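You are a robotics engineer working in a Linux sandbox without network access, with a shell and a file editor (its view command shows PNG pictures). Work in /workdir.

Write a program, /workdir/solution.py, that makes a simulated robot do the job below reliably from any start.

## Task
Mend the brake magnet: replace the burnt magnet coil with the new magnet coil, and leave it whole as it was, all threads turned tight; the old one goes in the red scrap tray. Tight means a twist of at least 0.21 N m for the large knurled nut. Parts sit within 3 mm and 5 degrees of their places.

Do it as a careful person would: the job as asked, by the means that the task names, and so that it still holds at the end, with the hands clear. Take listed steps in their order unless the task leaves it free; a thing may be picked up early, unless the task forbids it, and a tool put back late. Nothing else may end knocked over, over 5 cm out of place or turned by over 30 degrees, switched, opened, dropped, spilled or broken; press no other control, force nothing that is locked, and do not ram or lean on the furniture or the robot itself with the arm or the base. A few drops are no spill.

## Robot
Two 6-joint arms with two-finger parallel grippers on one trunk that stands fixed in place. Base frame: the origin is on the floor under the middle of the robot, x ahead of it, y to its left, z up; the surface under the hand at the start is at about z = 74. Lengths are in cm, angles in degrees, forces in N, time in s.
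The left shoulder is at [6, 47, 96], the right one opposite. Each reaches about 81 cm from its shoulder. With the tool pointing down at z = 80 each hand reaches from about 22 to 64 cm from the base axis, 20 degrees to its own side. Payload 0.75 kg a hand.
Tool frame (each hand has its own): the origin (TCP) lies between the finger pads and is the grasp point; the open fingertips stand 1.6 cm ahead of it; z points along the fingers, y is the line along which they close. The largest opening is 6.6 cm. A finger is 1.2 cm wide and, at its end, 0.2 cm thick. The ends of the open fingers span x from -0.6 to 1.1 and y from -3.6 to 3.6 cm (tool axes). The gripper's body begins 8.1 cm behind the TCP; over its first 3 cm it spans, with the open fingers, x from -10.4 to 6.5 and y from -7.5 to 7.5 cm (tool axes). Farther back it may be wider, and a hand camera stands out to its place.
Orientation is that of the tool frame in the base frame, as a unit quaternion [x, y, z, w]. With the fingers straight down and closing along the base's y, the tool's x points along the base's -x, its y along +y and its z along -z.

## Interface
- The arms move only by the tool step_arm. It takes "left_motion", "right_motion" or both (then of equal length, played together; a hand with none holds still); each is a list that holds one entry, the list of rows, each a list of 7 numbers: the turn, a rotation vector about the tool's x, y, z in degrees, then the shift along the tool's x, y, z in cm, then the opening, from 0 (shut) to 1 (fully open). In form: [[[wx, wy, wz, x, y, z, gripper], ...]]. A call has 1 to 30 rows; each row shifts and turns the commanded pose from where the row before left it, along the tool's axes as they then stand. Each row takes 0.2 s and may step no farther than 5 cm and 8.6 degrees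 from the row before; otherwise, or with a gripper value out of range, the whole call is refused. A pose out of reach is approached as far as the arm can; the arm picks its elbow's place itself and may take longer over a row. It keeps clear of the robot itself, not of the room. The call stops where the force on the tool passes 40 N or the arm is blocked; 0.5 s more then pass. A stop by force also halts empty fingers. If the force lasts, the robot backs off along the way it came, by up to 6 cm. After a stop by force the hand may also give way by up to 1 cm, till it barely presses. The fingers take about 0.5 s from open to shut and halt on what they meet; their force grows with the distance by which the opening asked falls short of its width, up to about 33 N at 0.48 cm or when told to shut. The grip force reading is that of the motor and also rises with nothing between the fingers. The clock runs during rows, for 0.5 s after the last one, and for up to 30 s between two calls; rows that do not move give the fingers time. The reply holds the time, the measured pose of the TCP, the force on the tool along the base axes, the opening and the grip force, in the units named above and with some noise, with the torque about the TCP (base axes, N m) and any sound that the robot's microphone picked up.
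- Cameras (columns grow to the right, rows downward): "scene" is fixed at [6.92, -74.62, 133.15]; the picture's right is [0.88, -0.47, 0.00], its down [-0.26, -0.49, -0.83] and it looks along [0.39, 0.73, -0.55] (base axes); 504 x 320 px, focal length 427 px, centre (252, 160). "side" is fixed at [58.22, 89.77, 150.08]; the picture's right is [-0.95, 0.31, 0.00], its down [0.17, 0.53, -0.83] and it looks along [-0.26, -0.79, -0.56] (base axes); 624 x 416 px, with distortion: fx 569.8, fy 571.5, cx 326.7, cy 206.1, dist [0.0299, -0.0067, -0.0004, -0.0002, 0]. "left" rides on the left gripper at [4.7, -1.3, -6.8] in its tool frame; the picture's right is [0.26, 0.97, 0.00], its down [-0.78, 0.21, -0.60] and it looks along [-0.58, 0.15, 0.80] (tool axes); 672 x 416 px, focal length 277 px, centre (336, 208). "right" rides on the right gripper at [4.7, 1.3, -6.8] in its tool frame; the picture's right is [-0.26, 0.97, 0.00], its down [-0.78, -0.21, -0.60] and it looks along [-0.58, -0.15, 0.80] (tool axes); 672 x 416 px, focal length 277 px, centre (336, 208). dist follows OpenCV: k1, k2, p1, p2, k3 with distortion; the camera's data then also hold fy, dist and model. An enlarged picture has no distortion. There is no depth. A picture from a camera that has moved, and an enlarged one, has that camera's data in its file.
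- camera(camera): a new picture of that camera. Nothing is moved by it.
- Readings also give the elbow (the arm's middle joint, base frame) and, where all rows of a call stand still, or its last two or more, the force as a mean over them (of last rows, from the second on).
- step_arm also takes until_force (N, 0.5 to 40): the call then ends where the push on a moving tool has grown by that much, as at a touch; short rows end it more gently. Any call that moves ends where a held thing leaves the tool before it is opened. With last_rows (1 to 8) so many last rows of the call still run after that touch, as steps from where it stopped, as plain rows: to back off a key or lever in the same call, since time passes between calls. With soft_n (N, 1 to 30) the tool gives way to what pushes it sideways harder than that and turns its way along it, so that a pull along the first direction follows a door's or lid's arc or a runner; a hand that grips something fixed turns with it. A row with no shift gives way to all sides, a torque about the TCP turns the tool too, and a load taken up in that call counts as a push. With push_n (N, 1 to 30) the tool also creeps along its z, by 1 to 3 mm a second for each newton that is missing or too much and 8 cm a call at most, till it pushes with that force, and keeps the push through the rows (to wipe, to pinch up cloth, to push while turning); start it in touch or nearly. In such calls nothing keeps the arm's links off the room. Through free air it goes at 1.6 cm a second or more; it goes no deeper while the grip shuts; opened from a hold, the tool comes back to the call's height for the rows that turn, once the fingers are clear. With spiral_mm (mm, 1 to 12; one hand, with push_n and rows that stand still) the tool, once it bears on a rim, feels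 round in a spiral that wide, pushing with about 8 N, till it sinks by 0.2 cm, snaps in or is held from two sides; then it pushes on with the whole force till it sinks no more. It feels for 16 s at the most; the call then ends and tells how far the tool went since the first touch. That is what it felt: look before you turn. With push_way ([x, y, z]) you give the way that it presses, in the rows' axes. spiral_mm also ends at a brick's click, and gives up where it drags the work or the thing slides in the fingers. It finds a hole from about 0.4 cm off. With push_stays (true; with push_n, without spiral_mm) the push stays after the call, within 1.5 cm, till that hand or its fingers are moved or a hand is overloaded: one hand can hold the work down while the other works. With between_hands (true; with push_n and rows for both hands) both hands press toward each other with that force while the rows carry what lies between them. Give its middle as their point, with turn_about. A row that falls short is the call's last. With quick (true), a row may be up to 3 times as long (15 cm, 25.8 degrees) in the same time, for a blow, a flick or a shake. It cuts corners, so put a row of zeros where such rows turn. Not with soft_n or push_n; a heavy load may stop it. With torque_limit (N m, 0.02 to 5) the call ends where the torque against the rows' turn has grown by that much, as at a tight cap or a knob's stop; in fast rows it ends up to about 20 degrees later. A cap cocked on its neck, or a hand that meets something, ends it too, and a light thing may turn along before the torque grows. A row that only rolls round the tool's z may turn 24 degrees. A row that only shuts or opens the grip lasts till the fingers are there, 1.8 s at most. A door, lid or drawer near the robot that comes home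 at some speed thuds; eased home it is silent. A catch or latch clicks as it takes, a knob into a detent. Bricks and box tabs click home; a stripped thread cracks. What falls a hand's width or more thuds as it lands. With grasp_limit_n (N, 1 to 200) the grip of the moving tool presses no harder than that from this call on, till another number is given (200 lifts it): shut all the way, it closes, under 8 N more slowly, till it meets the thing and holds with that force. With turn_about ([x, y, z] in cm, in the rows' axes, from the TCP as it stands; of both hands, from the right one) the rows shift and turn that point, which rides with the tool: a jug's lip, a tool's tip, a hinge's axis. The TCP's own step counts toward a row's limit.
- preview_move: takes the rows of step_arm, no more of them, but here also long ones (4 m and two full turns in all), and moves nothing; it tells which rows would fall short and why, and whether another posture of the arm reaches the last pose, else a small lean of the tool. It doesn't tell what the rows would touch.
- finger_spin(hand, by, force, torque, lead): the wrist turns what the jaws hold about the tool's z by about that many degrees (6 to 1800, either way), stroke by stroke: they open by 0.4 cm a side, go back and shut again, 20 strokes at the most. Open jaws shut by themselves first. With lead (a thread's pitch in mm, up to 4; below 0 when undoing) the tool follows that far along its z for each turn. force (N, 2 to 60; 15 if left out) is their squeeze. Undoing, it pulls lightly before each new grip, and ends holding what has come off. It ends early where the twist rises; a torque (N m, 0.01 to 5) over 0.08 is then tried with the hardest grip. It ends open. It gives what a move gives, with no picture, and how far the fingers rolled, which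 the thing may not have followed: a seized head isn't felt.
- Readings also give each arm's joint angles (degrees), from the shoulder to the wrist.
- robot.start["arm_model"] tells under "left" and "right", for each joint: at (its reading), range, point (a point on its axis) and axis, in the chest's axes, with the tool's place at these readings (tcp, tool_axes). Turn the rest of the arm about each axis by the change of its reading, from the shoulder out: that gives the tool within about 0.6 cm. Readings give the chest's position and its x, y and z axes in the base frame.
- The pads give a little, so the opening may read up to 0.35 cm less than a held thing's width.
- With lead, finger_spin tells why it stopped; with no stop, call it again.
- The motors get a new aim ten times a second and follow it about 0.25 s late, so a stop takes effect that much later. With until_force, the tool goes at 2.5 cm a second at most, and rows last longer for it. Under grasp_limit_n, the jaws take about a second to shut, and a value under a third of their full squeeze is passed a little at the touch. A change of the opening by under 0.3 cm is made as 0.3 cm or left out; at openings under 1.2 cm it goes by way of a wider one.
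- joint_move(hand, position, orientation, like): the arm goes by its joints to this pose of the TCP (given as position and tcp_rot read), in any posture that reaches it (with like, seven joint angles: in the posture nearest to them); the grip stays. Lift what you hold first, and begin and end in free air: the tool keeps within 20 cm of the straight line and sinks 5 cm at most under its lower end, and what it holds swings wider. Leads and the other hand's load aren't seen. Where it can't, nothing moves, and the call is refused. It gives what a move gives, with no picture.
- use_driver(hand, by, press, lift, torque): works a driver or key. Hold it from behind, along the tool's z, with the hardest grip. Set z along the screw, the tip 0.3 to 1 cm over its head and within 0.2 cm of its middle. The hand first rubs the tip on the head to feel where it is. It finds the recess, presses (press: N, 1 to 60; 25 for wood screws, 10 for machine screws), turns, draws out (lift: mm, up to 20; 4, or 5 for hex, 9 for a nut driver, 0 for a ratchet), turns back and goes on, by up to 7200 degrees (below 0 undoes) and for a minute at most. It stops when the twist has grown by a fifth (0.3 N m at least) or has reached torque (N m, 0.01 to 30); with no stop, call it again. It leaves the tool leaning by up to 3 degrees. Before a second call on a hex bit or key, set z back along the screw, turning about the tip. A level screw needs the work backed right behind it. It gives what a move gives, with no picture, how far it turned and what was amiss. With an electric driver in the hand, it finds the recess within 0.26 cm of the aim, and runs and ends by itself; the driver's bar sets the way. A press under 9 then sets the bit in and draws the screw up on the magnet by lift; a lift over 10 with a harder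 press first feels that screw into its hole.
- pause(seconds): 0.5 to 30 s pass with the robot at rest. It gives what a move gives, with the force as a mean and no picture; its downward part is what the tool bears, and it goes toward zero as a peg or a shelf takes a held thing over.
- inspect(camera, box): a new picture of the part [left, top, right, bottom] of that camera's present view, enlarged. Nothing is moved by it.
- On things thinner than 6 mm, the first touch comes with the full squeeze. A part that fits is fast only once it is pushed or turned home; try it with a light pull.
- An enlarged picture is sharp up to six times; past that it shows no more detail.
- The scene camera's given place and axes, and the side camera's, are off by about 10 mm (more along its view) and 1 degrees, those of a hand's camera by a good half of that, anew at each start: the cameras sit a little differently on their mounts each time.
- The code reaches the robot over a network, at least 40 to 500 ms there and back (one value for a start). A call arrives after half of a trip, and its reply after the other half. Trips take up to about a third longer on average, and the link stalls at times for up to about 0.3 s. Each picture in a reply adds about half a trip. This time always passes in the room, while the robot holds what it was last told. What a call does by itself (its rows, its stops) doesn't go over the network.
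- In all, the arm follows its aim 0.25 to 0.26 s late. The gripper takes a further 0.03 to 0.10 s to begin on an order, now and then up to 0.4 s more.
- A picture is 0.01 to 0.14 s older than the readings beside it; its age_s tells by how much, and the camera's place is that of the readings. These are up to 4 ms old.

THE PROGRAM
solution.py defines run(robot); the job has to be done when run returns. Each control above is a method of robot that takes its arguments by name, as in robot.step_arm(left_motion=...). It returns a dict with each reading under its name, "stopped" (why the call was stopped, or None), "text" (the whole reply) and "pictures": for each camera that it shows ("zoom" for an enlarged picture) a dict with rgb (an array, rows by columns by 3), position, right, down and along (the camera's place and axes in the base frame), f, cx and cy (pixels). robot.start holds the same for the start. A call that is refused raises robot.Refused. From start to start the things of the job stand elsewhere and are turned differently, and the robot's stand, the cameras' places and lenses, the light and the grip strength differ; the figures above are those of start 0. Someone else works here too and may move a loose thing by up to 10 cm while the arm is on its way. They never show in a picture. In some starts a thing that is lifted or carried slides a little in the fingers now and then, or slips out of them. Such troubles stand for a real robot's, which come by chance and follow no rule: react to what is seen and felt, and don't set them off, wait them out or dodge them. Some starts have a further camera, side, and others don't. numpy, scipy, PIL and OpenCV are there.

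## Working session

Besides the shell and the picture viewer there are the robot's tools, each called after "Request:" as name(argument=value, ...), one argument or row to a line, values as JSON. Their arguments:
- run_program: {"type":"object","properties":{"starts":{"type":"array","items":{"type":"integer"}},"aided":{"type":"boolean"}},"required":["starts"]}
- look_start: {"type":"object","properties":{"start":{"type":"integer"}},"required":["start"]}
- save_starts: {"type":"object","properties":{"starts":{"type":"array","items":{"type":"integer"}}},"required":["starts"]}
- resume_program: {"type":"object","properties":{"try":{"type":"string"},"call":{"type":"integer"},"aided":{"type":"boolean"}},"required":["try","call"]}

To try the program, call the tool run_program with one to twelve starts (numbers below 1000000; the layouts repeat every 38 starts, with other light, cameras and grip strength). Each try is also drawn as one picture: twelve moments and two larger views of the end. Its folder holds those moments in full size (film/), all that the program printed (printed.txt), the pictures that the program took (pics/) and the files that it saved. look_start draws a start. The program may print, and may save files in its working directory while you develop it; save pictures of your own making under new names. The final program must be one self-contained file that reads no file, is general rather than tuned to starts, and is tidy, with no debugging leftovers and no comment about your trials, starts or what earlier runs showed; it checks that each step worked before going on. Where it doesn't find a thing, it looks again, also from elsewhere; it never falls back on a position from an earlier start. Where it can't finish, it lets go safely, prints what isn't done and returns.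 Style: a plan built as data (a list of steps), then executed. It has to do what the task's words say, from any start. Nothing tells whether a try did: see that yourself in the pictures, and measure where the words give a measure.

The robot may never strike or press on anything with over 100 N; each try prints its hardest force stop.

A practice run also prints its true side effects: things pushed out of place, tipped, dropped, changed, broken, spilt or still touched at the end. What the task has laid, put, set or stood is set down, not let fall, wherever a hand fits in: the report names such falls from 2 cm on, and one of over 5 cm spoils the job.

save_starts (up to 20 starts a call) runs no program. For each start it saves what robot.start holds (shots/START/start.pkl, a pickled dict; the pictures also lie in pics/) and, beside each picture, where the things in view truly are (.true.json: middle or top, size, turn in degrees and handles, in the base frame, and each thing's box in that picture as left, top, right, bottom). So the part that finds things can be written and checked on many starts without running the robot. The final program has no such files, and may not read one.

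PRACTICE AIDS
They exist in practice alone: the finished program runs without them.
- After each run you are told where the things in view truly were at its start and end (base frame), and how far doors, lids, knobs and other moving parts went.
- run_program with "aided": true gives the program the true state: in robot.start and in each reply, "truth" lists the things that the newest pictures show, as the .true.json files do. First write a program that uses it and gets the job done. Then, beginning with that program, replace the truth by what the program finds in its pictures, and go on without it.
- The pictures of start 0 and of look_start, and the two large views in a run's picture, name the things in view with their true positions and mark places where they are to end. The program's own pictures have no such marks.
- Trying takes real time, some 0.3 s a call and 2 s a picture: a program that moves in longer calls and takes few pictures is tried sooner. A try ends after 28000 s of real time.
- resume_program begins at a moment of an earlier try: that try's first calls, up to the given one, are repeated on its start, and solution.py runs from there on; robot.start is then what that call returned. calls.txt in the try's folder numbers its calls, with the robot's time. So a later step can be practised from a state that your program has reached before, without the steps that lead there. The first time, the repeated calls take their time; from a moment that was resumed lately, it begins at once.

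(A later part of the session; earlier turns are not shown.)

Request:
run_program(
  starts=[1024,1025,1026,1027,1028,1029,1030,1031,1032,1033,1034,1035],
)

```text
start 1024: the program ran to its end; ended at 527 s after 226 calls; force stops 0; side effects: none; picture: runs/051_start1024/film.png
truly, at the start (base frame, cm): brake magnet frame middle [44.1, 6.7, 78.7], turned -85.0 degrees; new magnet coil middle [58.0, -17.3, 76.5], turned -107.0 degrees; yoke plate middle [45.6, 6.9, 81.8], turned -85.0 degrees; large knurled nut middle [44.1, 6.7, 83.4], turned -85.0 degrees; burnt magnet coil middle [44.1, 6.7, 78.7], turned -85.0 degrees; scrap top [44.5, 37.0, 74.4], turned -90.0 degrees; leaflet middle [64.1, 10.6, 87.3], turned -91.0 degrees; red scrap tray middle [44.5, 37.0, 75.5], turned -90.0 degrees
truly, at the end (base frame, cm): brake magnet frame middle [44.1, 6.7, 78.7], turned -85.0 degrees; new magnet coil middle [44.1, 6.7, 78.7], turned -54.0 degrees; yoke plate middle [45.7, 6.8, 81.8], turned -85.0 degrees; large knurled nut middle [44.1, 6.7, 83.4], turned -159.0 degrees; burnt magnet coil middle [45.5, 36.8, 76.9], turned -80.0 degrees; scrap top [44.5, 37.0, 74.4], turned -90.0 degrees; red scrap tray middle [44.5, 37.0, 75.5], turned -90.0 degrees
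Done: look over the bench
Done: take off the nut
Done: take off the yoke plate
Done: put the burnt coil in the scrap tray
Done: fit the new coil
Done: refit the yoke plate
The nut holds against 0.37 N m
Done: screw the nut on tight
Done: take the hands clear

start 1025: the program ran to its end; ended at 552 s after 278 calls; force stops 0; side effects: none; picture: runs/051_start1025/film.png
truly, at the start (base frame, cm): brake magnet frame middle [46.4, -4.2, 78.7], turned -132.0 degrees; new magnet coil middle [42.1, -18.8, 76.5], turned 102.0 degrees; yoke plate middle [47.5, -5.3, 81.8], turned -132.0 degrees; large knurled nut middle [46.4, -4.2, 83.4], turned -132.0 degrees; burnt magnet coil middle [46.4, -4.2, 78.7], turned -132.0 degrees; scrap top [49.5, 17.0, 74.4], turned -90.0 degrees; red scrap tray middle [49.5, 17.0, 75.5], turned -90.0 degrees
truly, at the end (base frame, cm): brake magnet frame middle [46.4, -4.2, 78.7], turned -132.0 degrees; new magnet coil middle [46.4, -4.1, 78.7], turned 10.0 degrees; yoke plate middle [47.6, -5.2, 81.8], turned -133.0 degrees; large knurled nut middle [46.4, -4.2, 83.4], turned 159.0 degrees; burnt magnet coil middle [50.0, 16.8, 76.9], turned -169.0 degrees; scrap top [49.5, 17.0, 74.4], turned -90.0 degrees; red scrap tray middle [49.5, 17.0, 75.5], turned -90.0 degrees
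Done: look over the bench
Done: take off the nut
Done: take off the yoke plate
Trying again: stopped in row 7 (right hand): the held thing left the tool
Trying again: the burnt coil is not where it was
Trying again: the burnt coil is not where it was
Done: put the burnt coil in the scrap tray
Done: fit the new coil
Done: refit the yoke plate
The nut holds against 0.42 N m
Done: screw the nut on tight
Done: take the hands clear

start 1026: the program ran to its end; ended at 514 s after 239 calls; force stops 0; side effects: none; picture: runs/051_start1026/film.png
truly, at the start (base frame, cm): brake magnet frame middle [36.7, -4.9, 78.7], turned -99.0 degrees; new magnet coil middle [35.1, -34.6, 76.5], turned 129.0 degrees; yoke plate middle [38.2, -5.2, 81.8], turned -99.0 degrees; large knurled nut middle [36.7, -4.9, 83.4], turned -99.0 degrees; burnt magnet coil middle [36.7, -4.9, 78.7], turned -99.0 degrees; scrap top [39.5, 17.0, 74.4], turned -90.0 degrees; red scrap tray middle [39.5, 17.0, 75.5], turned -90.0 degrees; leaflet middle [55.3, -17.5, 87.3], turned -90.0 degrees
truly, at the end (base frame, cm): brake magnet frame middle [36.7, -4.9, 78.7], turned -99.0 degrees; new magnet coil middle [36.7, -4.8, 78.7], turned 96.0 degrees; yoke plate middle [38.2, -5.1, 81.8], turned -100.0 degrees; large knurled nut middle [36.7, -4.9, 83.4], turned -170.0 degrees; burnt magnet coil middle [39.5, 16.7, 76.9], turned 145.0 degrees; scrap top [39.5, 17.0, 74.4], turned -90.0 degrees; red scrap tray middle [39.5, 17.0, 75.5], turned -90.0 degrees; leaflet middle [55.3, -17.5, 87.3], turned -90.0 degrees
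Done: look over the bench
Done: take off the nut
Done: take off the yoke plate
Done: put the burnt coil in the scrap tray
Done: fit the new coil
Trying again: stopped in row 4 (right hand): the held thing left the tool
Done: refit the yoke plate
The nut holds against 0.39 N m
Done: screw the nut on tight
Done: take the hands clear

start 1027: the program ran to its end; ended at 492 s after 223 calls; force stops 0; side effects: none; picture: runs/051_start1027/film.png
truly, at the start (base frame, cm): brake magnet frame middle [39.7, -4.2, 78.7], turned -7.0 degrees; new magnet coil middle [44.8, -29.6, 76.5], turned -97.0 degrees; yoke plate middle [39.9, -2.6, 81.8], turned -7.0 degrees; large knurled nut middle [39.7, -4.2, 83.4], turned -7.0 degrees; burnt magnet coil middle [39.7, -4.2, 78.7], turned -7.0 degrees; scrap top [39.5, 22.0, 74.4], turned -90.0 degrees; red scrap tray middle [39.5, 22.0, 75.5], turned -90.0 degrees; leaflet middle [60.7, 3.6, 87.3], turned -87.0 degrees; magnet wire reel middle [63.5, -51.0, 79.8], turned 0.0 degrees
truly, at the end (base frame, cm): brake magnet frame middle [39.7, -4.2, 78.7], turned -7.0 degrees; new magnet coil middle [39.7, -4.1, 78.7], turned -69.0 degrees; yoke plate middle [39.9, -2.6, 81.8], turned -7.0 degrees; large knurled nut middle [39.7, -4.2, 83.4], turned -67.0 degrees; burnt magnet coil middle [39.7, 22.0, 76.9], turned 20.0 degrees; scrap top [39.5, 22.0, 74.4], turned -90.0 degrees; red scrap tray middle [39.5, 22.0, 75.5], turned -90.0 degrees
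Done: look over the bench
Done: take off the nut
Done: take off the yoke plate
Done: put the burnt coil in the scrap tray
Done: fit the new coil
Done: refit the yoke plate
The nut holds against 0.45 N m
Done: screw the nut on tight
Done: take the hands clear

start 1028: the program ran to its end; ended at 487 s after 242 calls; force stops 0; side effects: none; picture: runs/051_start1028/film.png
truly, at the start (base frame, cm): brake magnet frame middle [34.7, -8.5, 78.7], turned -83.0 degrees; new magnet coil middle [37.5, -24.9, 76.5], turned 160.0 degrees; yoke plate middle [36.3, -8.3, 81.8], turned -83.0 degrees; large knurled nut middle [34.7, -8.5, 83.4], turned -83.0 degrees; burnt magnet coil middle [34.7, -8.5, 78.7], turned -83.0 degrees; scrap top [39.5, 27.0, 74.4], turned -90.0 degrees; leaflet middle [59.7, -6.1, 87.3], turned -92.0 degrees; red scrap tray middle [39.5, 27.0, 75.5], turned -90.0 degrees; magnet wire reel middle [63.5, -46.0, 79.8], turned 0.0 degrees
truly, at the end (base frame, cm): brake magnet frame middle [34.7, -8.5, 78.7], turned -83.0 degrees; new magnet coil middle [34.7, -8.4, 78.7], turned 163.0 degrees; yoke plate middle [36.2, -8.2, 81.8], turned -83.0 degrees; large knurled nut middle [34.7, -8.5, 83.4], turned -173.0 degrees; burnt magnet coil middle [39.6, 26.8, 76.9], turned 33.0 degrees; scrap top [39.5, 27.0, 74.4], turned -90.0 degrees; red scrap tray middle [39.5, 27.0, 75.5], turned -90.0 degrees
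Done: look over the bench
Done: take off the nut
Trying again: stopped in row 10 (right hand): the held thing left the tool
Done: take off the yoke plate
Done: put the burnt coil in the scrap tray
Done: fit the new coil
Done: refit the yoke plate
The nut holds against 0.51 N m
Done: screw the nut on tight
Done: take the hands clear

start 1029: the program ran to its end; ended at 468 s after 213 calls; force stops 0; side effects: none; picture: runs/051_start1029/film.png
truly, at the start (base frame, cm): brake magnet frame middle [37.0, -9.5, 78.7], turned -83.0 degrees; new magnet coil middle [43.4, -26.6, 76.5], turned -94.0 degrees; yoke plate middle [38.5, -9.3, 81.8], turned -83.0 degrees; large knurled nut middle [37.0, -9.5, 83.4], turned -83.0 degrees; burnt magnet coil middle [37.0, -9.5, 78.7], turned -83.0 degrees; scrap top [39.5, 17.0, 74.4], turned -90.0 degrees; red scrap tray middle [39.5, 17.0, 75.5], turned -90.0 degrees; leaflet middle [58.8, -7.5, 87.3], turned -89.0 degrees
truly, at the end (base frame, cm): brake magnet frame middle [37.0, -9.5, 78.7], turned -83.0 degrees; new magnet coil middle [37.0, -9.5, 78.7], turned -32.0 degrees; yoke plate middle [38.5, -9.4, 81.8], turned -83.0 degrees; large knurled nut middle [37.0, -9.5, 83.4], turned 151.0 degrees; burnt magnet coil middle [39.6, 16.9, 76.9], turned -25.0 degrees; scrap top [39.5, 17.0, 74.4], turned -90.0 degrees; red scrap tray middle [39.5, 17.0, 75.5], turned -90.0 degrees
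Done: look over the bench
Done: take off the nut
Done: take off the yoke plate
Done: put the burnt coil in the scrap tray
Done: fit the new coil
Done: refit the yoke plate
The nut holds against 0.47 N m
Done: screw the nut on tight
Done: take the hands clear

start 1030: the program ran to its end; ended at 512 s after 245 calls; force stops 0; side effects: none; picture: runs/051_start1030/film.png
truly, at the start (base frame, cm): brake magnet frame middle [51.8, 14.8, 78.7], turned -54.0 degrees; new magnet coil middle [49.2, -19.8, 76.5], turned 93.0 degrees; yoke plate middle [53.0, 15.7, 81.8], turned -54.0 degrees; large knurled nut middle [51.8, 14.8, 83.4], turned -54.0 degrees; burnt magnet coil middle [51.8, 14.8, 78.7], turned -54.0 degrees; scrap top [49.5, 37.0, 74.4], turned -90.0 degrees; red scrap tray middle [49.5, 37.0, 75.5], turned -90.0 degrees; leaflet middle [72.3, 14.6, 87.3], turned -90.0 degrees
truly, at the end (base frame, cm): brake magnet frame middle [51.8, 14.8, 78.7], turned -54.0 degrees; new magnet coil middle [51.8, 14.7, 78.7], turned -165.0 degrees; yoke plate middle [53.1, 15.6, 81.8], turned -54.0 degrees; large knurled nut middle [51.8, 14.8, 83.4], turned -131.0 degrees; burnt magnet coil middle [50.1, 37.0, 76.9], turned -80.0 degrees; scrap top [49.5, 37.0, 74.4], turned -90.0 degrees; red scrap tray middle [49.5, 37.0, 75.5], turned -90.0 degrees
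Done: look over the bench
Done: take off the nut
Done: take off the yoke plate
Done: put the burnt coil in the scrap tray
Done: fit the new coil
Done: refit the yoke plate
The nut holds against 0.35 N m
Done: screw the nut on tight
Done: take the hands clear

start 1031: the program ran to its end; ended at 458 s after 221 calls; force stops 0; side effects: none; picture: runs/051_start1031/film.png
truly, at the start (base frame, cm): brake magnet frame middle [44.2, 5.3, 78.7], turned -145.0 degrees; new magnet coil middle [43.9, -9.5, 76.5], turned 158.0 degrees; yoke plate middle [45.0, 4.0, 81.8], turned -145.0 degrees; large knurled nut middle [44.2, 5.3, 83.4], turned -145.0 degrees; burnt magnet coil middle [44.2, 5.3, 78.7], turned -145.0 degrees; scrap top [49.5, 27.0, 74.4], turned -90.0 degrees; red scrap tray middle [49.5, 27.0, 75.5], turned -90.0 degrees
truly, at the end (base frame, cm): brake magnet frame middle [44.2, 5.3, 78.7], turned -145.0 degrees; new magnet coil middle [44.2, 5.2, 78.7], turned 176.0 degrees; yoke plate middle [45.0, 3.9, 81.8], turned -145.0 degrees; large knurled nut middle [44.2, 5.3, 83.4], turned 136.0 degrees; burnt magnet coil middle [49.7, 26.8, 76.9], turned -120.0 degrees; scrap top [49.5, 27.0, 74.4], turned -90.0 degrees; red scrap tray middle [49.5, 27.0, 75.5], turned -90.0 degrees
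Done: look over the bench
Done: take off the nut
Done: take off the yoke plate
Done: put the burnt coil in the scrap tray
Done: fit the new coil
Done: refit the yoke plate
The nut holds against 0.42 N m
Done: screw the nut on tight
Done: take the hands clear

start 1032: the program ran to its end; ended at 453 s after 226 calls; force stops 0; side effects: none; picture: runs/051_start1032/film.png
truly, at the start (base frame, cm): brake magnet frame middle [38.0, -18.2, 78.7], turned -53.0 degrees; new magnet coil middle [52.9, -10.3, 76.5], turned 170.0 degrees; yoke plate middle [39.2, -17.3, 81.8], turned -53.0 degrees; large knurled nut middle [38.0, -18.2, 83.4], turned -53.0 degrees; burnt magnet coil middle [38.0, -18.2, 78.7], turned -53.0 degrees; scrap top [44.5, 22.0, 74.4], turned -90.0 degrees; red scrap tray middle [44.5, 22.0, 75.5], turned -90.0 degrees; leaflet middle [68.3, -5.0, 87.3], turned -90.0 degrees
truly, at the end (base frame, cm): brake magnet frame middle [38.0, -18.2, 78.7], turned -53.0 degrees; new magnet coil middle [38.0, -18.2, 78.7], turned 138.0 degrees; yoke plate middle [39.2, -17.3, 81.8], turned -53.0 degrees; large knurled nut middle [38.0, -18.2, 83.4], turned -143.0 degrees; burnt magnet coil middle [44.5, 21.8, 76.9], turned 5.0 degrees; scrap top [44.5, 22.0, 74.4], turned -90.0 degrees; red scrap tray middle [44.5, 22.0, 75.5], turned -90.0 degrees
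Done: look over the bench
Done: take off the nut
Done: take off the yoke plate
Done: put the burnt coil in the scrap tray
Done: fit the new coil
Trying again: stopped in row 6 (right hand): the held thing left the tool
Done: refit the yoke plate
The nut holds against 0.41 N m
Done: screw the nut on tight
Done: take the hands clear

start 1033: the program ran to its end; ended at 472 s after 225 calls; force stops 0; side effects: none; picture: runs/051_start1033/film.png
truly, at the start (base frame, cm): brake magnet frame middle [43.0, -4.3, 78.7], turned -100.0 degrees; new magnet coil middle [36.6, -26.8, 76.5], turned 175.0 degrees; yoke plate middle [44.5, -4.6, 81.8], turned -100.0 degrees; large knurled nut middle [43.0, -4.3, 83.4], turned -100.0 degrees; burnt magnet coil middle [43.0, -4.3, 78.7], turned -100.0 degrees; scrap top [44.5, 22.0, 74.4], turned -90.0 degrees; red scrap tray middle [44.5, 22.0, 75.5], turned -90.0 degrees
truly, at the end (base frame, cm): brake magnet frame middle [43.0, -4.3, 78.7], turned -100.0 degrees; new magnet coil middle [43.0, -4.3, 78.7], turned 160.0 degrees; yoke plate middle [44.6, -4.5, 81.8], turned -100.0 degrees; large knurled nut middle [43.0, -4.3, 83.4], turned -174.0 degrees; burnt magnet coil middle [44.5, 21.7, 76.9], turned 6.0 degrees; scrap top [44.5, 22.0, 74.4], turned -90.0 degrees; red scrap tray middle [44.5, 22.0, 75.5], turned -90.0 degrees
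Done: look over the bench
Done: take off the nut
Done: take off the yoke plate
Done: put the burnt coil in the scrap tray
Done: fit the new coil
Done: refit the yoke plate
The nut holds against 0.45 N m
Done: screw the nut on tight
Done: take the hands clear

start 1034: the program ran to its end; ended at 471 s after 238 calls; force stops 0; side effects: none; picture: runs/051_start1034/film.png
truly, at the start (base frame, cm): brake magnet frame middle [45.0, 4.5, 78.7], turned -109.0 degrees; new magnet coil middle [45.0, -18.1, 76.5], turned 114.0 degrees; yoke plate middle [46.4, 4.0, 81.8], turned -109.0 degrees; large knurled nut middle [45.0, 4.5, 83.4], turned -109.0 degrees; burnt magnet coil middle [45.0, 4.5, 78.7], turned -109.0 degrees; scrap top [44.5, 27.0, 74.4], turned -90.0 degrees; red scrap tray middle [44.5, 27.0, 75.5], turned -90.0 degrees; leaflet middle [65.6, -5.6, 87.3], turned -92.0 degrees
truly, at the end (base frame, cm): brake magnet frame middle [44.9, 4.5, 78.7], turned -110.0 degrees; new magnet coil middle [44.9, 4.5, 78.7], turned 175.0 degrees; yoke plate middle [46.4, 4.0, 81.8], turned -109.0 degrees; large knurled nut middle [44.9, 4.5, 83.4], turned 160.0 degrees; burnt magnet coil middle [44.9, 27.0, 76.9], turned -95.0 degrees; scrap top [44.5, 27.0, 74.4], turned -90.0 degrees; red scrap tray middle [44.5, 27.0, 75.5], turned -90.0 degrees
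Done: look over the bench
Done: take off the nut
Done: take off the yoke plate
Done: put the burnt coil in the scrap tray
Done: fit the new coil
Done: refit the yoke plate
The nut holds against 0.41 N m
Done: screw the nut on tight
Done: take the hands clear

start 1035: the program ran to its end; ended at 486 s after 240 calls; force stops 0; side effects: none; picture: runs/051_start1035/film.png
truly, at the start (base frame, cm): brake magnet frame middle [42.6, -3.1, 78.7], turned -62.0 degrees; new magnet coil middle [36.8, 14.3, 76.5], turned -33.0 degrees; yoke plate middle [44.0, -2.4, 81.8], turned -62.0 degrees; large knurled nut middle [42.6, -3.1, 83.4], turned -62.0 degrees; burnt magnet coil middle [42.6, -3.1, 78.7], turned -62.0 degrees; scrap top [39.5, 32.0, 74.4], turned -90.0 degrees; red scrap tray middle [39.5, 32.0, 75.5], turned -90.0 degrees; leaflet middle [62.7, 2.7, 87.3], turned -89.0 degrees
truly, at the end (base frame, cm): brake magnet frame middle [42.6, -3.1, 78.7], turned -62.0 degrees; new magnet coil middle [42.6, -3.2, 78.7], turned -68.0 degrees; yoke plate middle [43.9, -2.5, 81.8], turned -62.0 degrees; large knurled nut middle [42.6, -3.1, 83.4], turned -145.0 degrees; burnt magnet coil middle [39.4, 32.0, 76.9], turned -11.0 degrees; scrap top [39.5, 32.0, 74.4], turned -90.0 degrees; red scrap tray middle [39.5, 32.0, 75.5], turned -90.0 degrees
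Done: look over the bench
Done: take off the nut
Done: take off the yoke plate
Done: put the burnt coil in the scrap tray
Done: fit the new coil
Done: refit the yoke plate
The nut holds against 0.37 N m
Done: screw the nut on tight
Done: take the hands clear
```

View /workdir/runs/051_start1025/film.png

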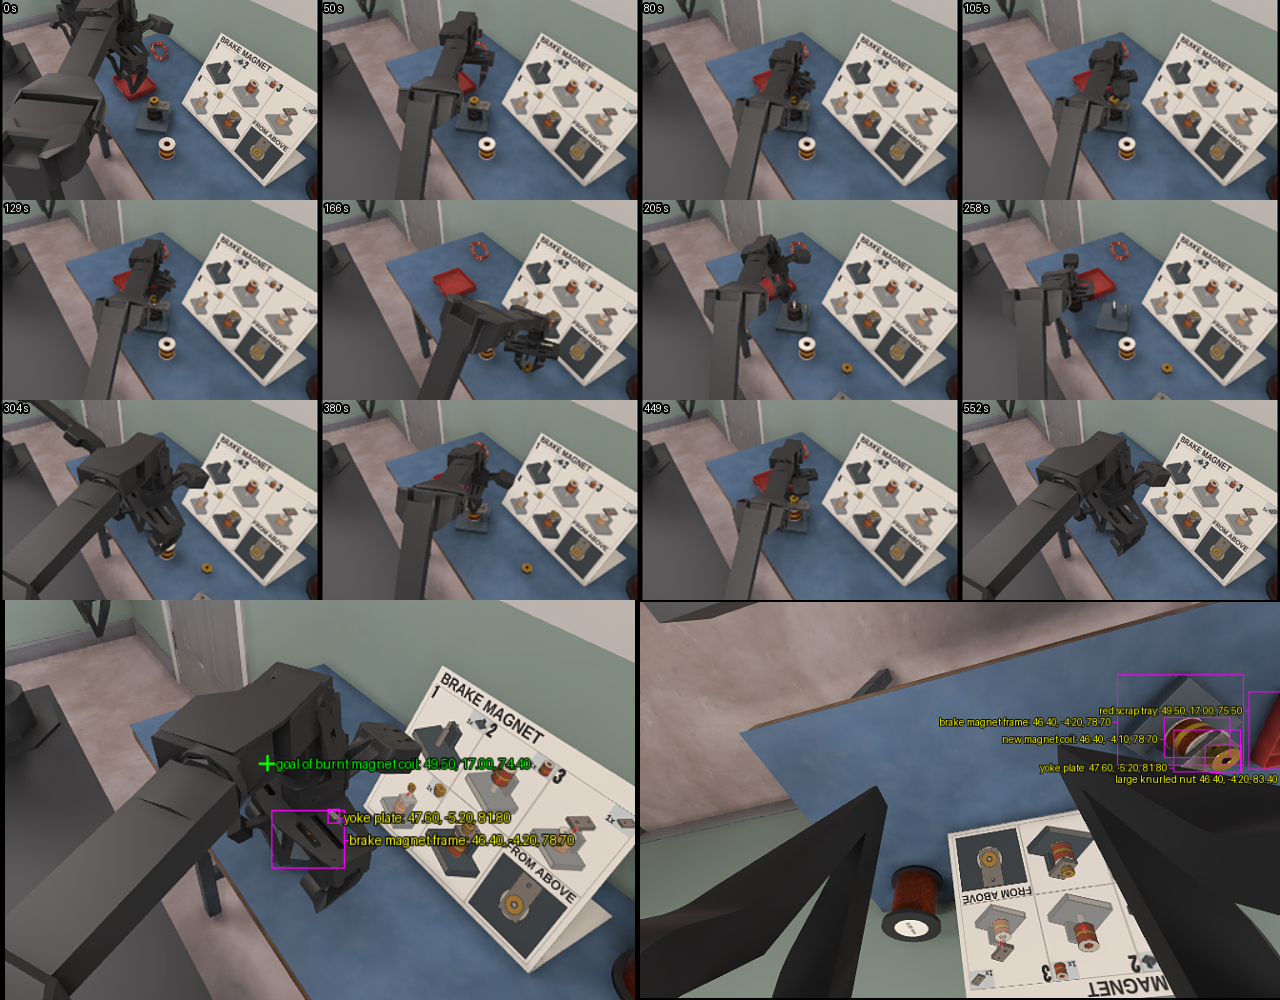

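```bash
cd /workdir && cat sheet.py; ls runs/051_start1025/pics | wc -l; grep -n "left the tool\|thud" -i runs/051_start1025/calls.txt | head; sed -n 70,150p runs/051_start1025/calls.txt | cut -c1-170
```

```text
import sys,glob,cv2,numpy as np
run,lo,hi=sys.argv[1],int(sys.argv[2]),int(sys.argv[3])
fs=sorted(glob.glob(f'runs/{run}/pics/*.png'))
fs=[f for f in fs if not f.split('/')[-1].startswith('000')]
print(len(fs))
ims=[]
for f in fs[lo:hi]:
    im=cv2.resize(cv2.imread(f),(336,208),interpolation=cv2.INTER_AREA)
    cv2.putText(im,f.split('/')[-1][:-4],(4,14),0,0.5,(0,255,255),1)
    ims.append(im)
while len(ims)%4: ims.append(ims[0]*0)
cv2.imwrite('v/a.png',np.vstack([np.hstack(ims[i:i+4]) for i in range(0,len(ims),4)]))
118
70 190.1 s step_arm
71 190.3 s inspect
72 192.5 s step_arm
73 193.6 s step_arm
74 194.8 s step_arm
75 196.9 s step_arm
76 199.0 s step_arm
77 199.1 s inspect
78 204.9 s step_arm
79 205.1 s camera
80 207.1 s step_arm
81 207.2 s inspect
82 208.9 s step_arm
83 210.0 s step_arm
84 211.2 s step_arm
85 212.3 s step_arm
86 213.4 s step_arm
87 214.5 s step_arm
88 215.8 s step_arm
89 218.2 s step_arm
90 219.5 s step_arm
91 221.8 s step_arm
92 224.7 s step_arm
93 224.8 s camera
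94 229.0 s step_arm
95 229.1 s camera
96 229.4 s inspect
97 240.6 s step_arm
98 240.8 s camera
99 242.8 s step_arm
100 242.9 s inspect
101 244.5 s step_arm
102 245.8 s step_arm
103 246.8 s step_arm
104 248.1 s step_arm
105 251.0 s step_arm
106 252.6 s step_arm
107 254.5 s step_arm
108 258.3 s step_arm
109 258.4 s inspect
110 260.2 s step_arm
111 261.7 s step_arm
112 263.0 s step_arm
113 265.0 s step_arm
114 265.1 s inspect
115 266.5 s step_arm
116 268.4 s step_arm
117 272.2 s step_arm
118 272.4 s camera
119 272.6 s inspect
120 279.2 s step_arm
121 282.2 s step_arm
122 282.4 s camera
123 284.4 s step_arm
124 284.6 s inspect
125 286.0 s step_arm
126 288.1 s step_arm
127 289.7 s step_arm
128 289.9 s camera
129 290.2 s inspect
130 294.8 s step_arm
131 294.9 s camera
132 296.9 s step_arm
133 297.0 s inspect
134 298.4 s step_arm
135 299.7 s step_arm
136 300.7 s step_arm
137 302.0 s step_arm
138 304.1 s step_arm
139 307.4 s step_arm
140 307.5 s camera
141 310.7 s step_arm
142 310.9 s inspect
143 313.1 s step_arm
144 314.3 s step_arm
145 315.6 s step_arm
146 317.7 s step_arm
147 317.8 s inspect
148 322.0 s step_arm
149 325.0 s step_arm
150 325.2 s camera
```

Request:
run_program(
  starts=[1036,1037,1038,1039,1040,1041,1042,1043,1044,1045,1046,1047],
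)

```text
start 1036: the program ran to its end; ended at 483 s after 225 calls; force stops 0; side effects: none; picture: runs/052_start1036/film.png
truly, at the start (base frame, cm): brake magnet frame middle [33.6, -9.3, 78.7], turned -65.0 degrees; new magnet coil middle [39.9, -21.7, 76.5], turned 86.0 degrees; yoke plate middle [35.0, -8.6, 81.8], turned -65.0 degrees; large knurled nut middle [33.6, -9.3, 83.4], turned -65.0 degrees; burnt magnet coil middle [33.6, -9.3, 78.7], turned -65.0 degrees; scrap top [34.5, 22.0, 74.4], turned -90.0 degrees; leaflet middle [56.2, -9.6, 87.3], turned -85.0 degrees; red scrap tray middle [34.5, 22.0, 75.5], turned -90.0 degrees; magnet wire reel middle [58.5, -51.0, 79.8], turned 0.0 degrees
truly, at the end (base frame, cm): brake magnet frame middle [33.6, -9.3, 78.7], turned -65.0 degrees; new magnet coil middle [33.6, -9.2, 78.7], turned -175.0 degrees; yoke plate middle [34.9, -8.6, 81.8], turned -66.0 degrees; large knurled nut middle [33.6, -9.3, 83.4], turned 155.0 degrees; burnt magnet coil middle [34.4, 21.7, 76.9], turned -14.0 degrees; scrap top [34.5, 22.0, 74.4], turned -90.0 degrees; red scrap tray middle [34.5, 22.0, 75.5], turned -90.0 degrees; magnet wire reel middle [58.5, -51.0, 79.8], turned 0.0 degrees; leaflet middle [56.2, -9.6, 87.3], turned -85.0 degrees; tied wire hank middle [57.6, 39.0, 74.6], turned -110.0 degrees
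Done: look over the bench
Done: take off the nut
Done: take off the yoke plate
Done: put the burnt coil in the scrap tray
Trying again: the new coil is not where it was
Done: fit the new coil
Done: refit the yoke plate
The nut holds against 0.44 N m
Done: screw the nut on tight
Done: take the hands clear

start 1037: the program ran to its end; ended at 503 s after 251 calls; force stops 0; side effects: none; picture: runs/052_start1037/film.png
truly, at the start (base frame, cm): brake magnet frame middle [46.3, 4.2, 78.7], turned -39.0 degrees; new magnet coil middle [52.3, -13.1, 76.5], turned -135.0 degrees; yoke plate middle [47.3, 5.4, 81.8], turned -39.0 degrees; large knurled nut middle [46.3, 4.2, 83.4], turned -39.0 degrees; burnt magnet coil middle [46.3, 4.2, 78.7], turned -39.0 degrees; scrap top [49.5, 27.0, 74.4], turned -90.0 degrees; red scrap tray middle [49.5, 27.0, 75.5], turned -90.0 degrees; leaflet middle [71.7, -4.7, 87.3], turned -92.0 degrees
truly, at the end (base frame, cm): brake magnet frame middle [46.3, 4.2, 78.7], turned -38.0 degrees; new magnet coil middle [46.3, 4.2, 78.7], turned -152.0 degrees; yoke plate middle [47.2, 5.4, 81.8], turned -38.0 degrees; large knurled nut middle [46.3, 4.2, 83.4], turned -148.0 degrees; burnt magnet coil middle [49.5, 27.1, 76.9], turned 5.0 degrees; red scrap tray middle [49.5, 27.0, 75.5], turned -90.0 degrees
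Done: look over the bench
Done: take off the nut
Done: take off the yoke plate
Done: put the burnt coil in the scrap tray
Done: fit the new coil
Trying again: the yoke plate is not where it was
Done: refit the yoke plate
The nut holds against 0.52 N m
Done: screw the nut on tight
Done: take the hands clear

start 1038: the program ran to its end; ended at 554 s after 237 calls; force stops 0; side effects: none; picture: runs/052_start1038/film.png
truly, at the start (base frame, cm): brake magnet frame middle [32.4, 14.4, 78.7], turned -67.0 degrees; new magnet coil middle [44.8, -15.7, 76.5], turned -159.0 degrees; yoke plate middle [33.8, 15.0, 81.8], turned -67.0 degrees; large knurled nut middle [32.4, 14.4, 83.4], turned -67.0 degrees; burnt magnet coil middle [32.4, 14.4, 78.7], turned -67.0 degrees; scrap top [39.5, 37.0, 74.4], turned -90.0 degrees; red scrap tray middle [39.5, 37.0, 75.5], turned -90.0 degrees; leaflet middle [60.6, 16.7, 87.3], turned -85.0 degrees
truly, at the end (base frame, cm): brake magnet frame middle [32.4, 14.4, 78.7], turned -67.0 degrees; new magnet coil middle [32.3, 14.4, 78.7], turned -87.0 degrees; yoke plate middle [33.7, 14.9, 81.8], turned -67.0 degrees; large knurled nut middle [32.4, 14.4, 83.4], turned -105.0 degrees; burnt magnet coil middle [39.4, 36.9, 76.9], turned -80.0 degrees; scrap top [39.5, 37.0, 74.4], turned -90.0 degrees; red scrap tray middle [39.5, 37.0, 75.5], turned -90.0 degrees; leaflet middle [60.6, 16.7, 87.3], turned -85.0 degrees; magnet wire reel middle [63.5, -36.0, 79.8], turned 0.0 degrees
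Done: look over the bench
Done: take off the nut
Done: take off the yoke plate
Done: put the burnt coil in the scrap tray
Done: fit the new coil
Done: refit the yoke plate
Trying again: the knurled nut is not where it was
The nut holds against 0.40 N m
Done: screw the nut on tight
Done: take the hands clear

start 1039: the program ran to its end; ended at 564 s after 224 calls; force stops 0; side effects: none; picture: runs/052_start1039/film.png
truly, at the start (base frame, cm): brake magnet frame middle [42.3, 9.0, 78.7], turned -81.0 degrees; new magnet coil middle [48.0, -11.9, 76.5], turned -22.0 degrees; yoke plate middle [43.9, 9.3, 81.8], turned -81.0 degrees; large knurled nut middle [42.3, 9.0, 83.4], turned -81.0 degrees; burnt magnet coil middle [42.3, 9.0, 78.7], turned -81.0 degrees; scrap top [44.5, 27.0, 74.4], turned -90.0 degrees; red scrap tray middle [44.5, 27.0, 75.5], turned -90.0 degrees; leaflet middle [65.9, 0.8, 87.3], turned -93.0 degrees
truly, at the end (base frame, cm): brake magnet frame middle [42.3, 9.0, 78.7], turned -81.0 degrees; new magnet coil middle [42.3, 9.0, 78.7], turned 67.0 degrees; yoke plate middle [43.8, 9.3, 81.8], turned -81.0 degrees; large knurled nut middle [42.3, 9.0, 83.4], turned -157.0 degrees; burnt magnet coil middle [44.5, 26.9, 76.9], turned -95.0 degrees; scrap top [44.5, 27.0, 74.4], turned -90.0 degrees; red scrap tray middle [44.5, 27.0, 75.5], turned -90.0 degrees
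Done: look over the bench
Done: take off the nut
Done: take off the yoke plate
Done: put the burnt coil in the scrap tray
Trying again: the new coil is not where it was
Done: fit the new coil
Done: refit the yoke plate
The nut holds against 0.36 N m
Done: screw the nut on tight
Done: take the hands clear

start 1040: the program ran to its end; ended at 500 s after 249 calls; force stops 0; side effects: none; picture: runs/052_start1040/film.png
truly, at the start (base frame, cm): brake magnet frame middle [36.6, 13.6, 78.7], turned -109.0 degrees; new magnet coil middle [32.3, -9.0, 76.5], turned -114.0 degrees; yoke plate middle [38.1, 13.1, 81.8], turned -109.0 degrees; large knurled nut middle [36.6, 13.6, 83.4], turned -109.0 degrees; burnt magnet coil middle [36.6, 13.6, 78.7], turned -109.0 degrees; scrap top [34.5, 32.0, 74.4], turned -90.0 degrees; leaflet middle [56.2, 6.3, 87.3], turned -89.0 degrees; red scrap tray middle [34.5, 32.0, 75.5], turned -90.0 degrees
truly, at the end (base frame, cm): brake magnet frame middle [36.6, 13.6, 78.7], turned -109.0 degrees; new magnet coil middle [36.7, 13.6, 78.7], turned -95.0 degrees; yoke plate middle [38.1, 13.1, 81.8], turned -109.0 degrees; large knurled nut middle [36.6, 13.6, 83.4], turned -19.0 degrees; burnt magnet coil middle [34.6, 32.1, 76.9], turned -96.0 degrees; scrap top [34.5, 32.0, 74.4], turned -90.0 degrees; red scrap tray middle [34.5, 32.0, 75.5], turned -90.0 degrees; magnet wire reel middle [58.5, -41.0, 79.8], turned 0.0 degrees
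Done: look over the bench
Trying again: stopped in row 5 (left hand): the held thing left the tool
Done: take off the nut
Done: take off the yoke plate
Done: put the burnt coil in the scrap tray
Done: fit the new coil
Done: refit the yoke plate
Trying again: stopped in row 6 (left hand): the held thing left the tool
The nut holds against 0.40 N m
Done: screw the nut on tight
Done: take the hands clear

start 1041: the program ran to its end; ended at 496 s after 239 calls; force stops 0; side effects: none; picture: runs/052_start1041/film.png
truly, at the start (base frame, cm): brake magnet frame middle [42.0, 8.8, 78.7], turned -131.0 degrees; new magnet coil middle [42.0, -5.7, 76.5], turned 168.0 degrees; yoke plate middle [43.1, 7.7, 81.8], turned -131.0 degrees; large knurled nut middle [42.0, 8.8, 83.4], turned -131.0 degrees; burnt magnet coil middle [42.0, 8.8, 78.7], turned -131.0 degrees; scrap top [39.5, 32.0, 74.4], turned -90.0 degrees; red scrap tray middle [39.5, 32.0, 75.5], turned -90.0 degrees; leaflet middle [62.9, 5.0, 87.3], turned -90.0 degrees
truly, at the end (base frame, cm): brake magnet frame middle [42.0, 8.8, 78.7], turned -131.0 degrees; new magnet coil middle [42.0, 8.7, 78.7], turned -161.0 degrees; yoke plate middle [43.1, 7.7, 81.8], turned -132.0 degrees; large knurled nut middle [42.0, 8.8, 83.4], turned 151.0 degrees; burnt magnet coil middle [39.5, 31.9, 76.9], turned -104.0 degrees; scrap top [39.5, 32.0, 74.4], turned -90.0 degrees; red scrap tray middle [39.5, 32.0, 75.5], turned -90.0 degrees
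Done: look over the bench
Done: take off the nut
Done: take off the yoke plate
Done: put the burnt coil in the scrap tray
Done: fit the new coil
Trying again: the yoke plate is not where it was
Done: refit the yoke plate
The nut holds against 0.40 N m
Done: screw the nut on tight
Done: take the hands clear

start 1042: the program ran to its end; ended at 487 s after 225 calls; force stops 0; side effects: none; picture: runs/052_start1042/film.png
truly, at the start (base frame, cm): brake magnet frame middle [35.7, -14.4, 78.7], turned -118.0 degrees; new magnet coil middle [41.9, -39.3, 76.5], turned -3.0 degrees; yoke plate middle [37.1, -15.1, 81.8], turned -118.0 degrees; large knurled nut middle [35.7, -14.4, 83.4], turned -118.0 degrees; burnt magnet coil middle [35.7, -14.4, 78.7], turned -118.0 degrees; scrap top [34.5, 17.0, 74.4], turned -90.0 degrees; leaflet middle [55.3, -10.3, 87.3], turned -91.0 degrees; red scrap tray middle [34.5, 17.0, 75.5], turned -90.0 degrees
truly, at the end (base frame, cm): brake magnet frame middle [35.7, -14.4, 78.7], turned -118.0 degrees; new magnet coil middle [35.7, -14.3, 78.7], turned -19.0 degrees; yoke plate middle [37.0, -15.0, 81.8], turned -118.0 degrees; large knurled nut middle [35.7, -14.4, 83.4], turned 65.0 degrees; burnt magnet coil middle [34.4, 17.1, 76.9], turned -35.0 degrees; scrap top [34.5, 17.0, 74.4], turned -90.0 degrees; red scrap tray middle [34.5, 17.0, 75.5], turned -90.0 degrees; tied wire hank middle [57.6, 34.0, 74.6], turned -110.0 degrees; leaflet middle [55.3, -10.3, 87.3], turned -91.0 degrees
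Done: look over the bench
Done: take off the nut
Done: take off the yoke plate
Done: put the burnt coil in the scrap tray
Done: fit the new coil
Done: refit the yoke plate
The nut holds against 0.44 N m
Done: screw the nut on tight
Done: take the hands clear

start 1043: the program ran to its end; ended at 564 s after 262 calls; force stops 0; side effects: none; picture: runs/052_start1043/film.png
truly, at the start (base frame, cm): brake magnet frame middle [45.1, -2.8, 78.7], turned -78.0 degrees; new magnet coil middle [41.3, -24.2, 76.5], turned 34.0 degrees; yoke plate middle [46.6, -2.5, 81.8], turned -78.0 degrees; large knurled nut middle [45.1, -2.8, 83.4], turned -78.0 degrees; burnt magnet coil middle [45.1, -2.8, 78.7], turned -78.0 degrees; scrap top [44.5, 32.0, 74.4], turned -90.0 degrees; red scrap tray middle [44.5, 32.0, 75.5], turned -90.0 degrees
truly, at the end (base frame, cm): brake magnet frame middle [45.1, -2.8, 78.7], turned -78.0 degrees; new magnet coil middle [45.1, -2.8, 78.7], turned -7.0 degrees; yoke plate middle [46.6, -2.4, 81.8], turned -78.0 degrees; large knurled nut middle [45.1, -2.8, 83.4], turned -149.0 degrees; burnt magnet coil middle [44.7, 31.7, 76.9], turned 67.0 degrees; scrap top [44.5, 32.0, 74.4], turned -90.0 degrees; red scrap tray middle [44.5, 32.0, 75.5], turned -90.0 degrees
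Done: look over the bench
Done: take off the nut
Done: take off the yoke plate
Trying again: stopped in row 13 (left hand): the held thing left the tool
Done: put the burnt coil in the scrap tray
Done: fit the new coil
Trying again: stopped in row 6 (right hand): the held thing left the tool
Done: refit the yoke plate
The nut holds against 0.38 N m
Done: screw the nut on tight
Done: take the hands clear

start 1044: the program ran to its end; ended at 519 s after 229 calls; force stops 0; side effects: none; picture: runs/052_start1044/film.png
truly, at the start (base frame, cm): brake magnet frame middle [42.3, -10.2, 78.7], turned -91.0 degrees; new magnet coil middle [39.8, 6.4, 76.5], turned 71.0 degrees; yoke plate middle [43.8, -10.2, 81.8], turned -91.0 degrees; large knurled nut middle [42.3, -10.2, 83.4], turned -91.0 degrees; burnt magnet coil middle [42.3, -10.2, 78.7], turned -91.0 degrees; scrap top [39.5, 22.0, 74.4], turned -90.0 degrees; red scrap tray middle [39.5, 22.0, 75.5], turned -90.0 degrees; leaflet middle [60.4, -6.1, 87.3], turned -91.0 degrees
truly, at the end (base frame, cm): brake magnet frame middle [42.3, -10.2, 78.7], turned -91.0 degrees; new magnet coil middle [42.2, -10.2, 78.7], turned 20.0 degrees; yoke plate middle [43.7, -10.3, 81.8], turned -91.0 degrees; large knurled nut middle [42.3, -10.2, 83.4], turned 173.0 degrees; burnt magnet coil middle [39.5, 21.7, 76.9], turned -87.0 degrees; scrap top [39.5, 22.0, 74.4], turned -90.0 degrees; red scrap tray middle [39.5, 22.0, 75.5], turned -90.0 degrees
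Done: look over the bench
Done: take off the nut
Done: take off the yoke plate
Done: put the burnt coil in the scrap tray
Done: fit the new coil
Done: refit the yoke plate
The nut holds against 0.37 N m
Done: screw the nut on tight
Done: take the hands clear

start 1045: the program ran to its end; ended at 566 s after 245 calls; force stops 0; side effects: none; picture: runs/052_start1045/film.png
truly, at the start (base frame, cm): brake magnet frame middle [36.1, 10.8, 78.7], turned -123.0 degrees; new magnet coil middle [28.7, -15.8, 76.5], turned 68.0 degrees; yoke plate middle [37.4, 10.0, 81.8], turned -123.0 degrees; large knurled nut middle [36.1, 10.8, 83.4], turned -123.0 degrees; burnt magnet coil middle [36.1, 10.8, 78.7], turned -123.0 degrees; scrap top [34.5, 32.0, 74.4], turned -90.0 degrees; leaflet middle [57.6, 8.3, 87.3], turned -91.0 degrees; red scrap tray middle [34.5, 32.0, 75.5], turned -90.0 degrees; tied wire hank middle [57.6, 49.0, 74.6], turned -110.0 degrees
truly, at the end (base frame, cm): brake magnet frame middle [36.1, 10.8, 78.7], turned -123.0 degrees; new magnet coil middle [36.1, 10.8, 78.7], turned 105.0 degrees; yoke plate middle [37.3, 9.9, 81.8], turned -123.0 degrees; large knurled nut middle [36.1, 10.8, 83.4], turned 71.0 degrees; burnt magnet coil middle [34.5, 32.0, 76.9], turned -95.0 degrees; scrap top [34.5, 32.0, 74.4], turned -90.0 degrees; red scrap tray middle [34.5, 32.0, 75.5], turned -90.0 degrees; magnet wire reel middle [58.5, -41.0, 79.8], turned 0.0 degrees
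Done: look over the bench
Done: take off the nut
Done: take off the yoke plate
Done: put the burnt coil in the scrap tray
Done: fit the new coil
Done: refit the yoke plate
The nut holds against 0.32 N m
Done: screw the nut on tight
Done: take the hands clear

start 1046: the program ran to its end; ended at 485 s after 237 calls; force stops 0; side effects: none; picture: runs/052_start1046/film.png
truly, at the start (base frame, cm): brake magnet frame middle [44.2, -10.5, 78.7], turned -64.0 degrees; new magnet coil middle [42.0, -24.3, 76.5], turned -99.0 degrees; yoke plate middle [45.6, -9.8, 81.8], turned -64.0 degrees; large knurled nut middle [44.2, -10.5, 83.4], turned -64.0 degrees; burnt magnet coil middle [44.2, -10.5, 78.7], turned -64.0 degrees; scrap top [44.5, 17.0, 74.4], turned -90.0 degrees; red scrap tray middle [44.5, 17.0, 75.5], turned -90.0 degrees; leaflet middle [65.9, -6.2, 87.3], turned -89.0 degrees
truly, at the end (base frame, cm): brake magnet frame middle [44.2, -10.5, 78.7], turned -65.0 degrees; new magnet coil middle [44.2, -10.4, 78.7], turned -79.0 degrees; yoke plate middle [45.6, -9.7, 81.8], turned -65.0 degrees; large knurled nut middle [44.2, -10.5, 83.4], turned -100.0 degrees; burnt magnet coil middle [44.5, 16.8, 76.9], turned -35.0 degrees; scrap top [44.5, 17.0, 74.4], turned -90.0 degrees; red scrap tray middle [44.5, 17.0, 75.5], turned -90.0 degrees
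Done: look over the bench
Done: take off the nut
Done: take off the yoke plate
Done: put the burnt coil in the scrap tray
Done: fit the new coil
Done: refit the yoke plate
Trying again: the knurled nut is not where it was
The nut holds against 0.35 N m
Done: screw the nut on tight
Done: take the hands clear

start 1047: the program ran to its end; ended at 461 s after 221 calls; force stops 0; side effects: none; picture: runs/052_start1047/film.png
truly, at the start (base frame, cm): brake magnet frame middle [46.5, -5.3, 78.7], turned -59.0 degrees; new magnet coil middle [47.8, -23.3, 76.5], turned -3.0 degrees; yoke plate middle [47.8, -4.5, 81.8], turned -59.0 degrees; large knurled nut middle [46.5, -5.3, 83.4], turned -59.0 degrees; burnt magnet coil middle [46.5, -5.3, 78.7], turned -59.0 degrees; scrap top [44.5, 22.0, 74.4], turned -90.0 degrees; red scrap tray middle [44.5, 22.0, 75.5], turned -90.0 degrees; leaflet middle [66.7, -7.3, 87.3], turned -88.0 degrees; magnet wire reel middle [68.5, -51.0, 79.8], turned 0.0 degrees
truly, at the end (base frame, cm): brake magnet frame middle [46.5, -5.3, 78.7], turned -59.0 degrees; new magnet coil middle [46.5, -5.3, 78.7], turned 20.0 degrees; yoke plate middle [47.9, -4.5, 81.8], turned -59.0 degrees; large knurled nut middle [46.5, -5.3, 83.4], turned -144.0 degrees; burnt magnet coil middle [44.6, 21.9, 76.9], turned -23.0 degrees; scrap top [44.5, 22.0, 74.4], turned -90.0 degrees; red scrap tray middle [44.5, 22.0, 75.5], turned -90.0 degrees
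Done: look over the bench
Done: take off the nut
Done: take off the yoke plate
Done: put the burnt coil in the scrap tray
Done: fit the new coil
Done: refit the yoke plate
The nut holds against 0.44 N m
Done: screw the nut on tight
Done: take the hands clear
```

```bash
cd /workdir && for d in runs/05[012]_start*; do cmp -s $d/solution.py solution.py || echo "DIFF $d"; done
echo slips: $(cat runs/05[012]_start*/printed.txt | grep -c "left the tool") in $(grep -l "left the tool" runs/05[012]_start*/printed.txt | wc -l)
echo notwhere: $(cat runs/05[012]_start*/printed.txt | grep -c "not where it was") in $(grep -l "not where it was" runs/05[012]_start*/printed.txt | wc -l)
cat runs/05[012]_start*/printed.txt | grep -v "^Done" | sed 's/row [0-9]* ([a-z]* hand)//' | grep -v holds | sort | uniq -c
cat runs/05[012]_start*/printed.txt | grep holds | awk '{print $5}' | sort -n | sed -n '1p;$p'
grep -n "holds against" solution.py; ls runs/052_start1040/pics | tail -8; tail -40 runs/052_start1040/calls.txt
```

```text
slips: 12 in 9
notwhere: 10 in 9
     12 Trying again: stopped in : the held thing left the tool
      2 Trying again: the burnt coil is not where it was
      3 Trying again: the knurled nut is not where it was
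      3 Trying again: the new coil is not where it was
      2 Trying again: the yoke plate is not where it was
0.29
0.52
1602:                        print(f"The nut holds against {twists[-1]:.2f} N m")
1611:        """Turns the nut on in small steps from a fresh grip; returns the most twist that it holds against."""
228_left.json
228_left.png
229_zoom.json
229_zoom.png
234_zoom.json
234_zoom.png
283_zoom.json
283_zoom.png
210 412.2 s step_arm
211 413.4 s step_arm
212 417.4 s step_arm
213 421.5 s step_arm
214 422.5 s step_arm
215 426.5 s step_arm
216 430.6 s step_arm
217 431.6 s step_arm
218 435.6 s step_arm
219 439.9 s step_arm
220 440.9 s step_arm
221 444.9 s step_arm
222 449.0 s step_arm
223 450.0 s step_arm
224 454.4 s step_arm
225 458.5 s step_arm
226 459.5 s step_arm
227 468.7 s step_arm
228 472.9 s step_arm
229 473.8 s step_arm
230 475.5 s step_arm
231 478.3 s step_arm
232 479.3 s step_arm
233 480.2 s step_arm
234 481.2 s step_arm
235 482.2 s step_arm
236 483.1 s step_arm
237 484.1 s step_arm
238 485.5 s step_arm
239 486.9 s step_arm
240 487.6 s step_arm
241 489.0 s step_arm
242 489.8 s step_arm
243 491.1 s step_arm
244 491.9 s step_arm
245 493.2 s step_arm
246 494.6 s step_arm
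247 496.6 s step_arm
248 496.7 s inspect
249 499.8 s step_arm
```

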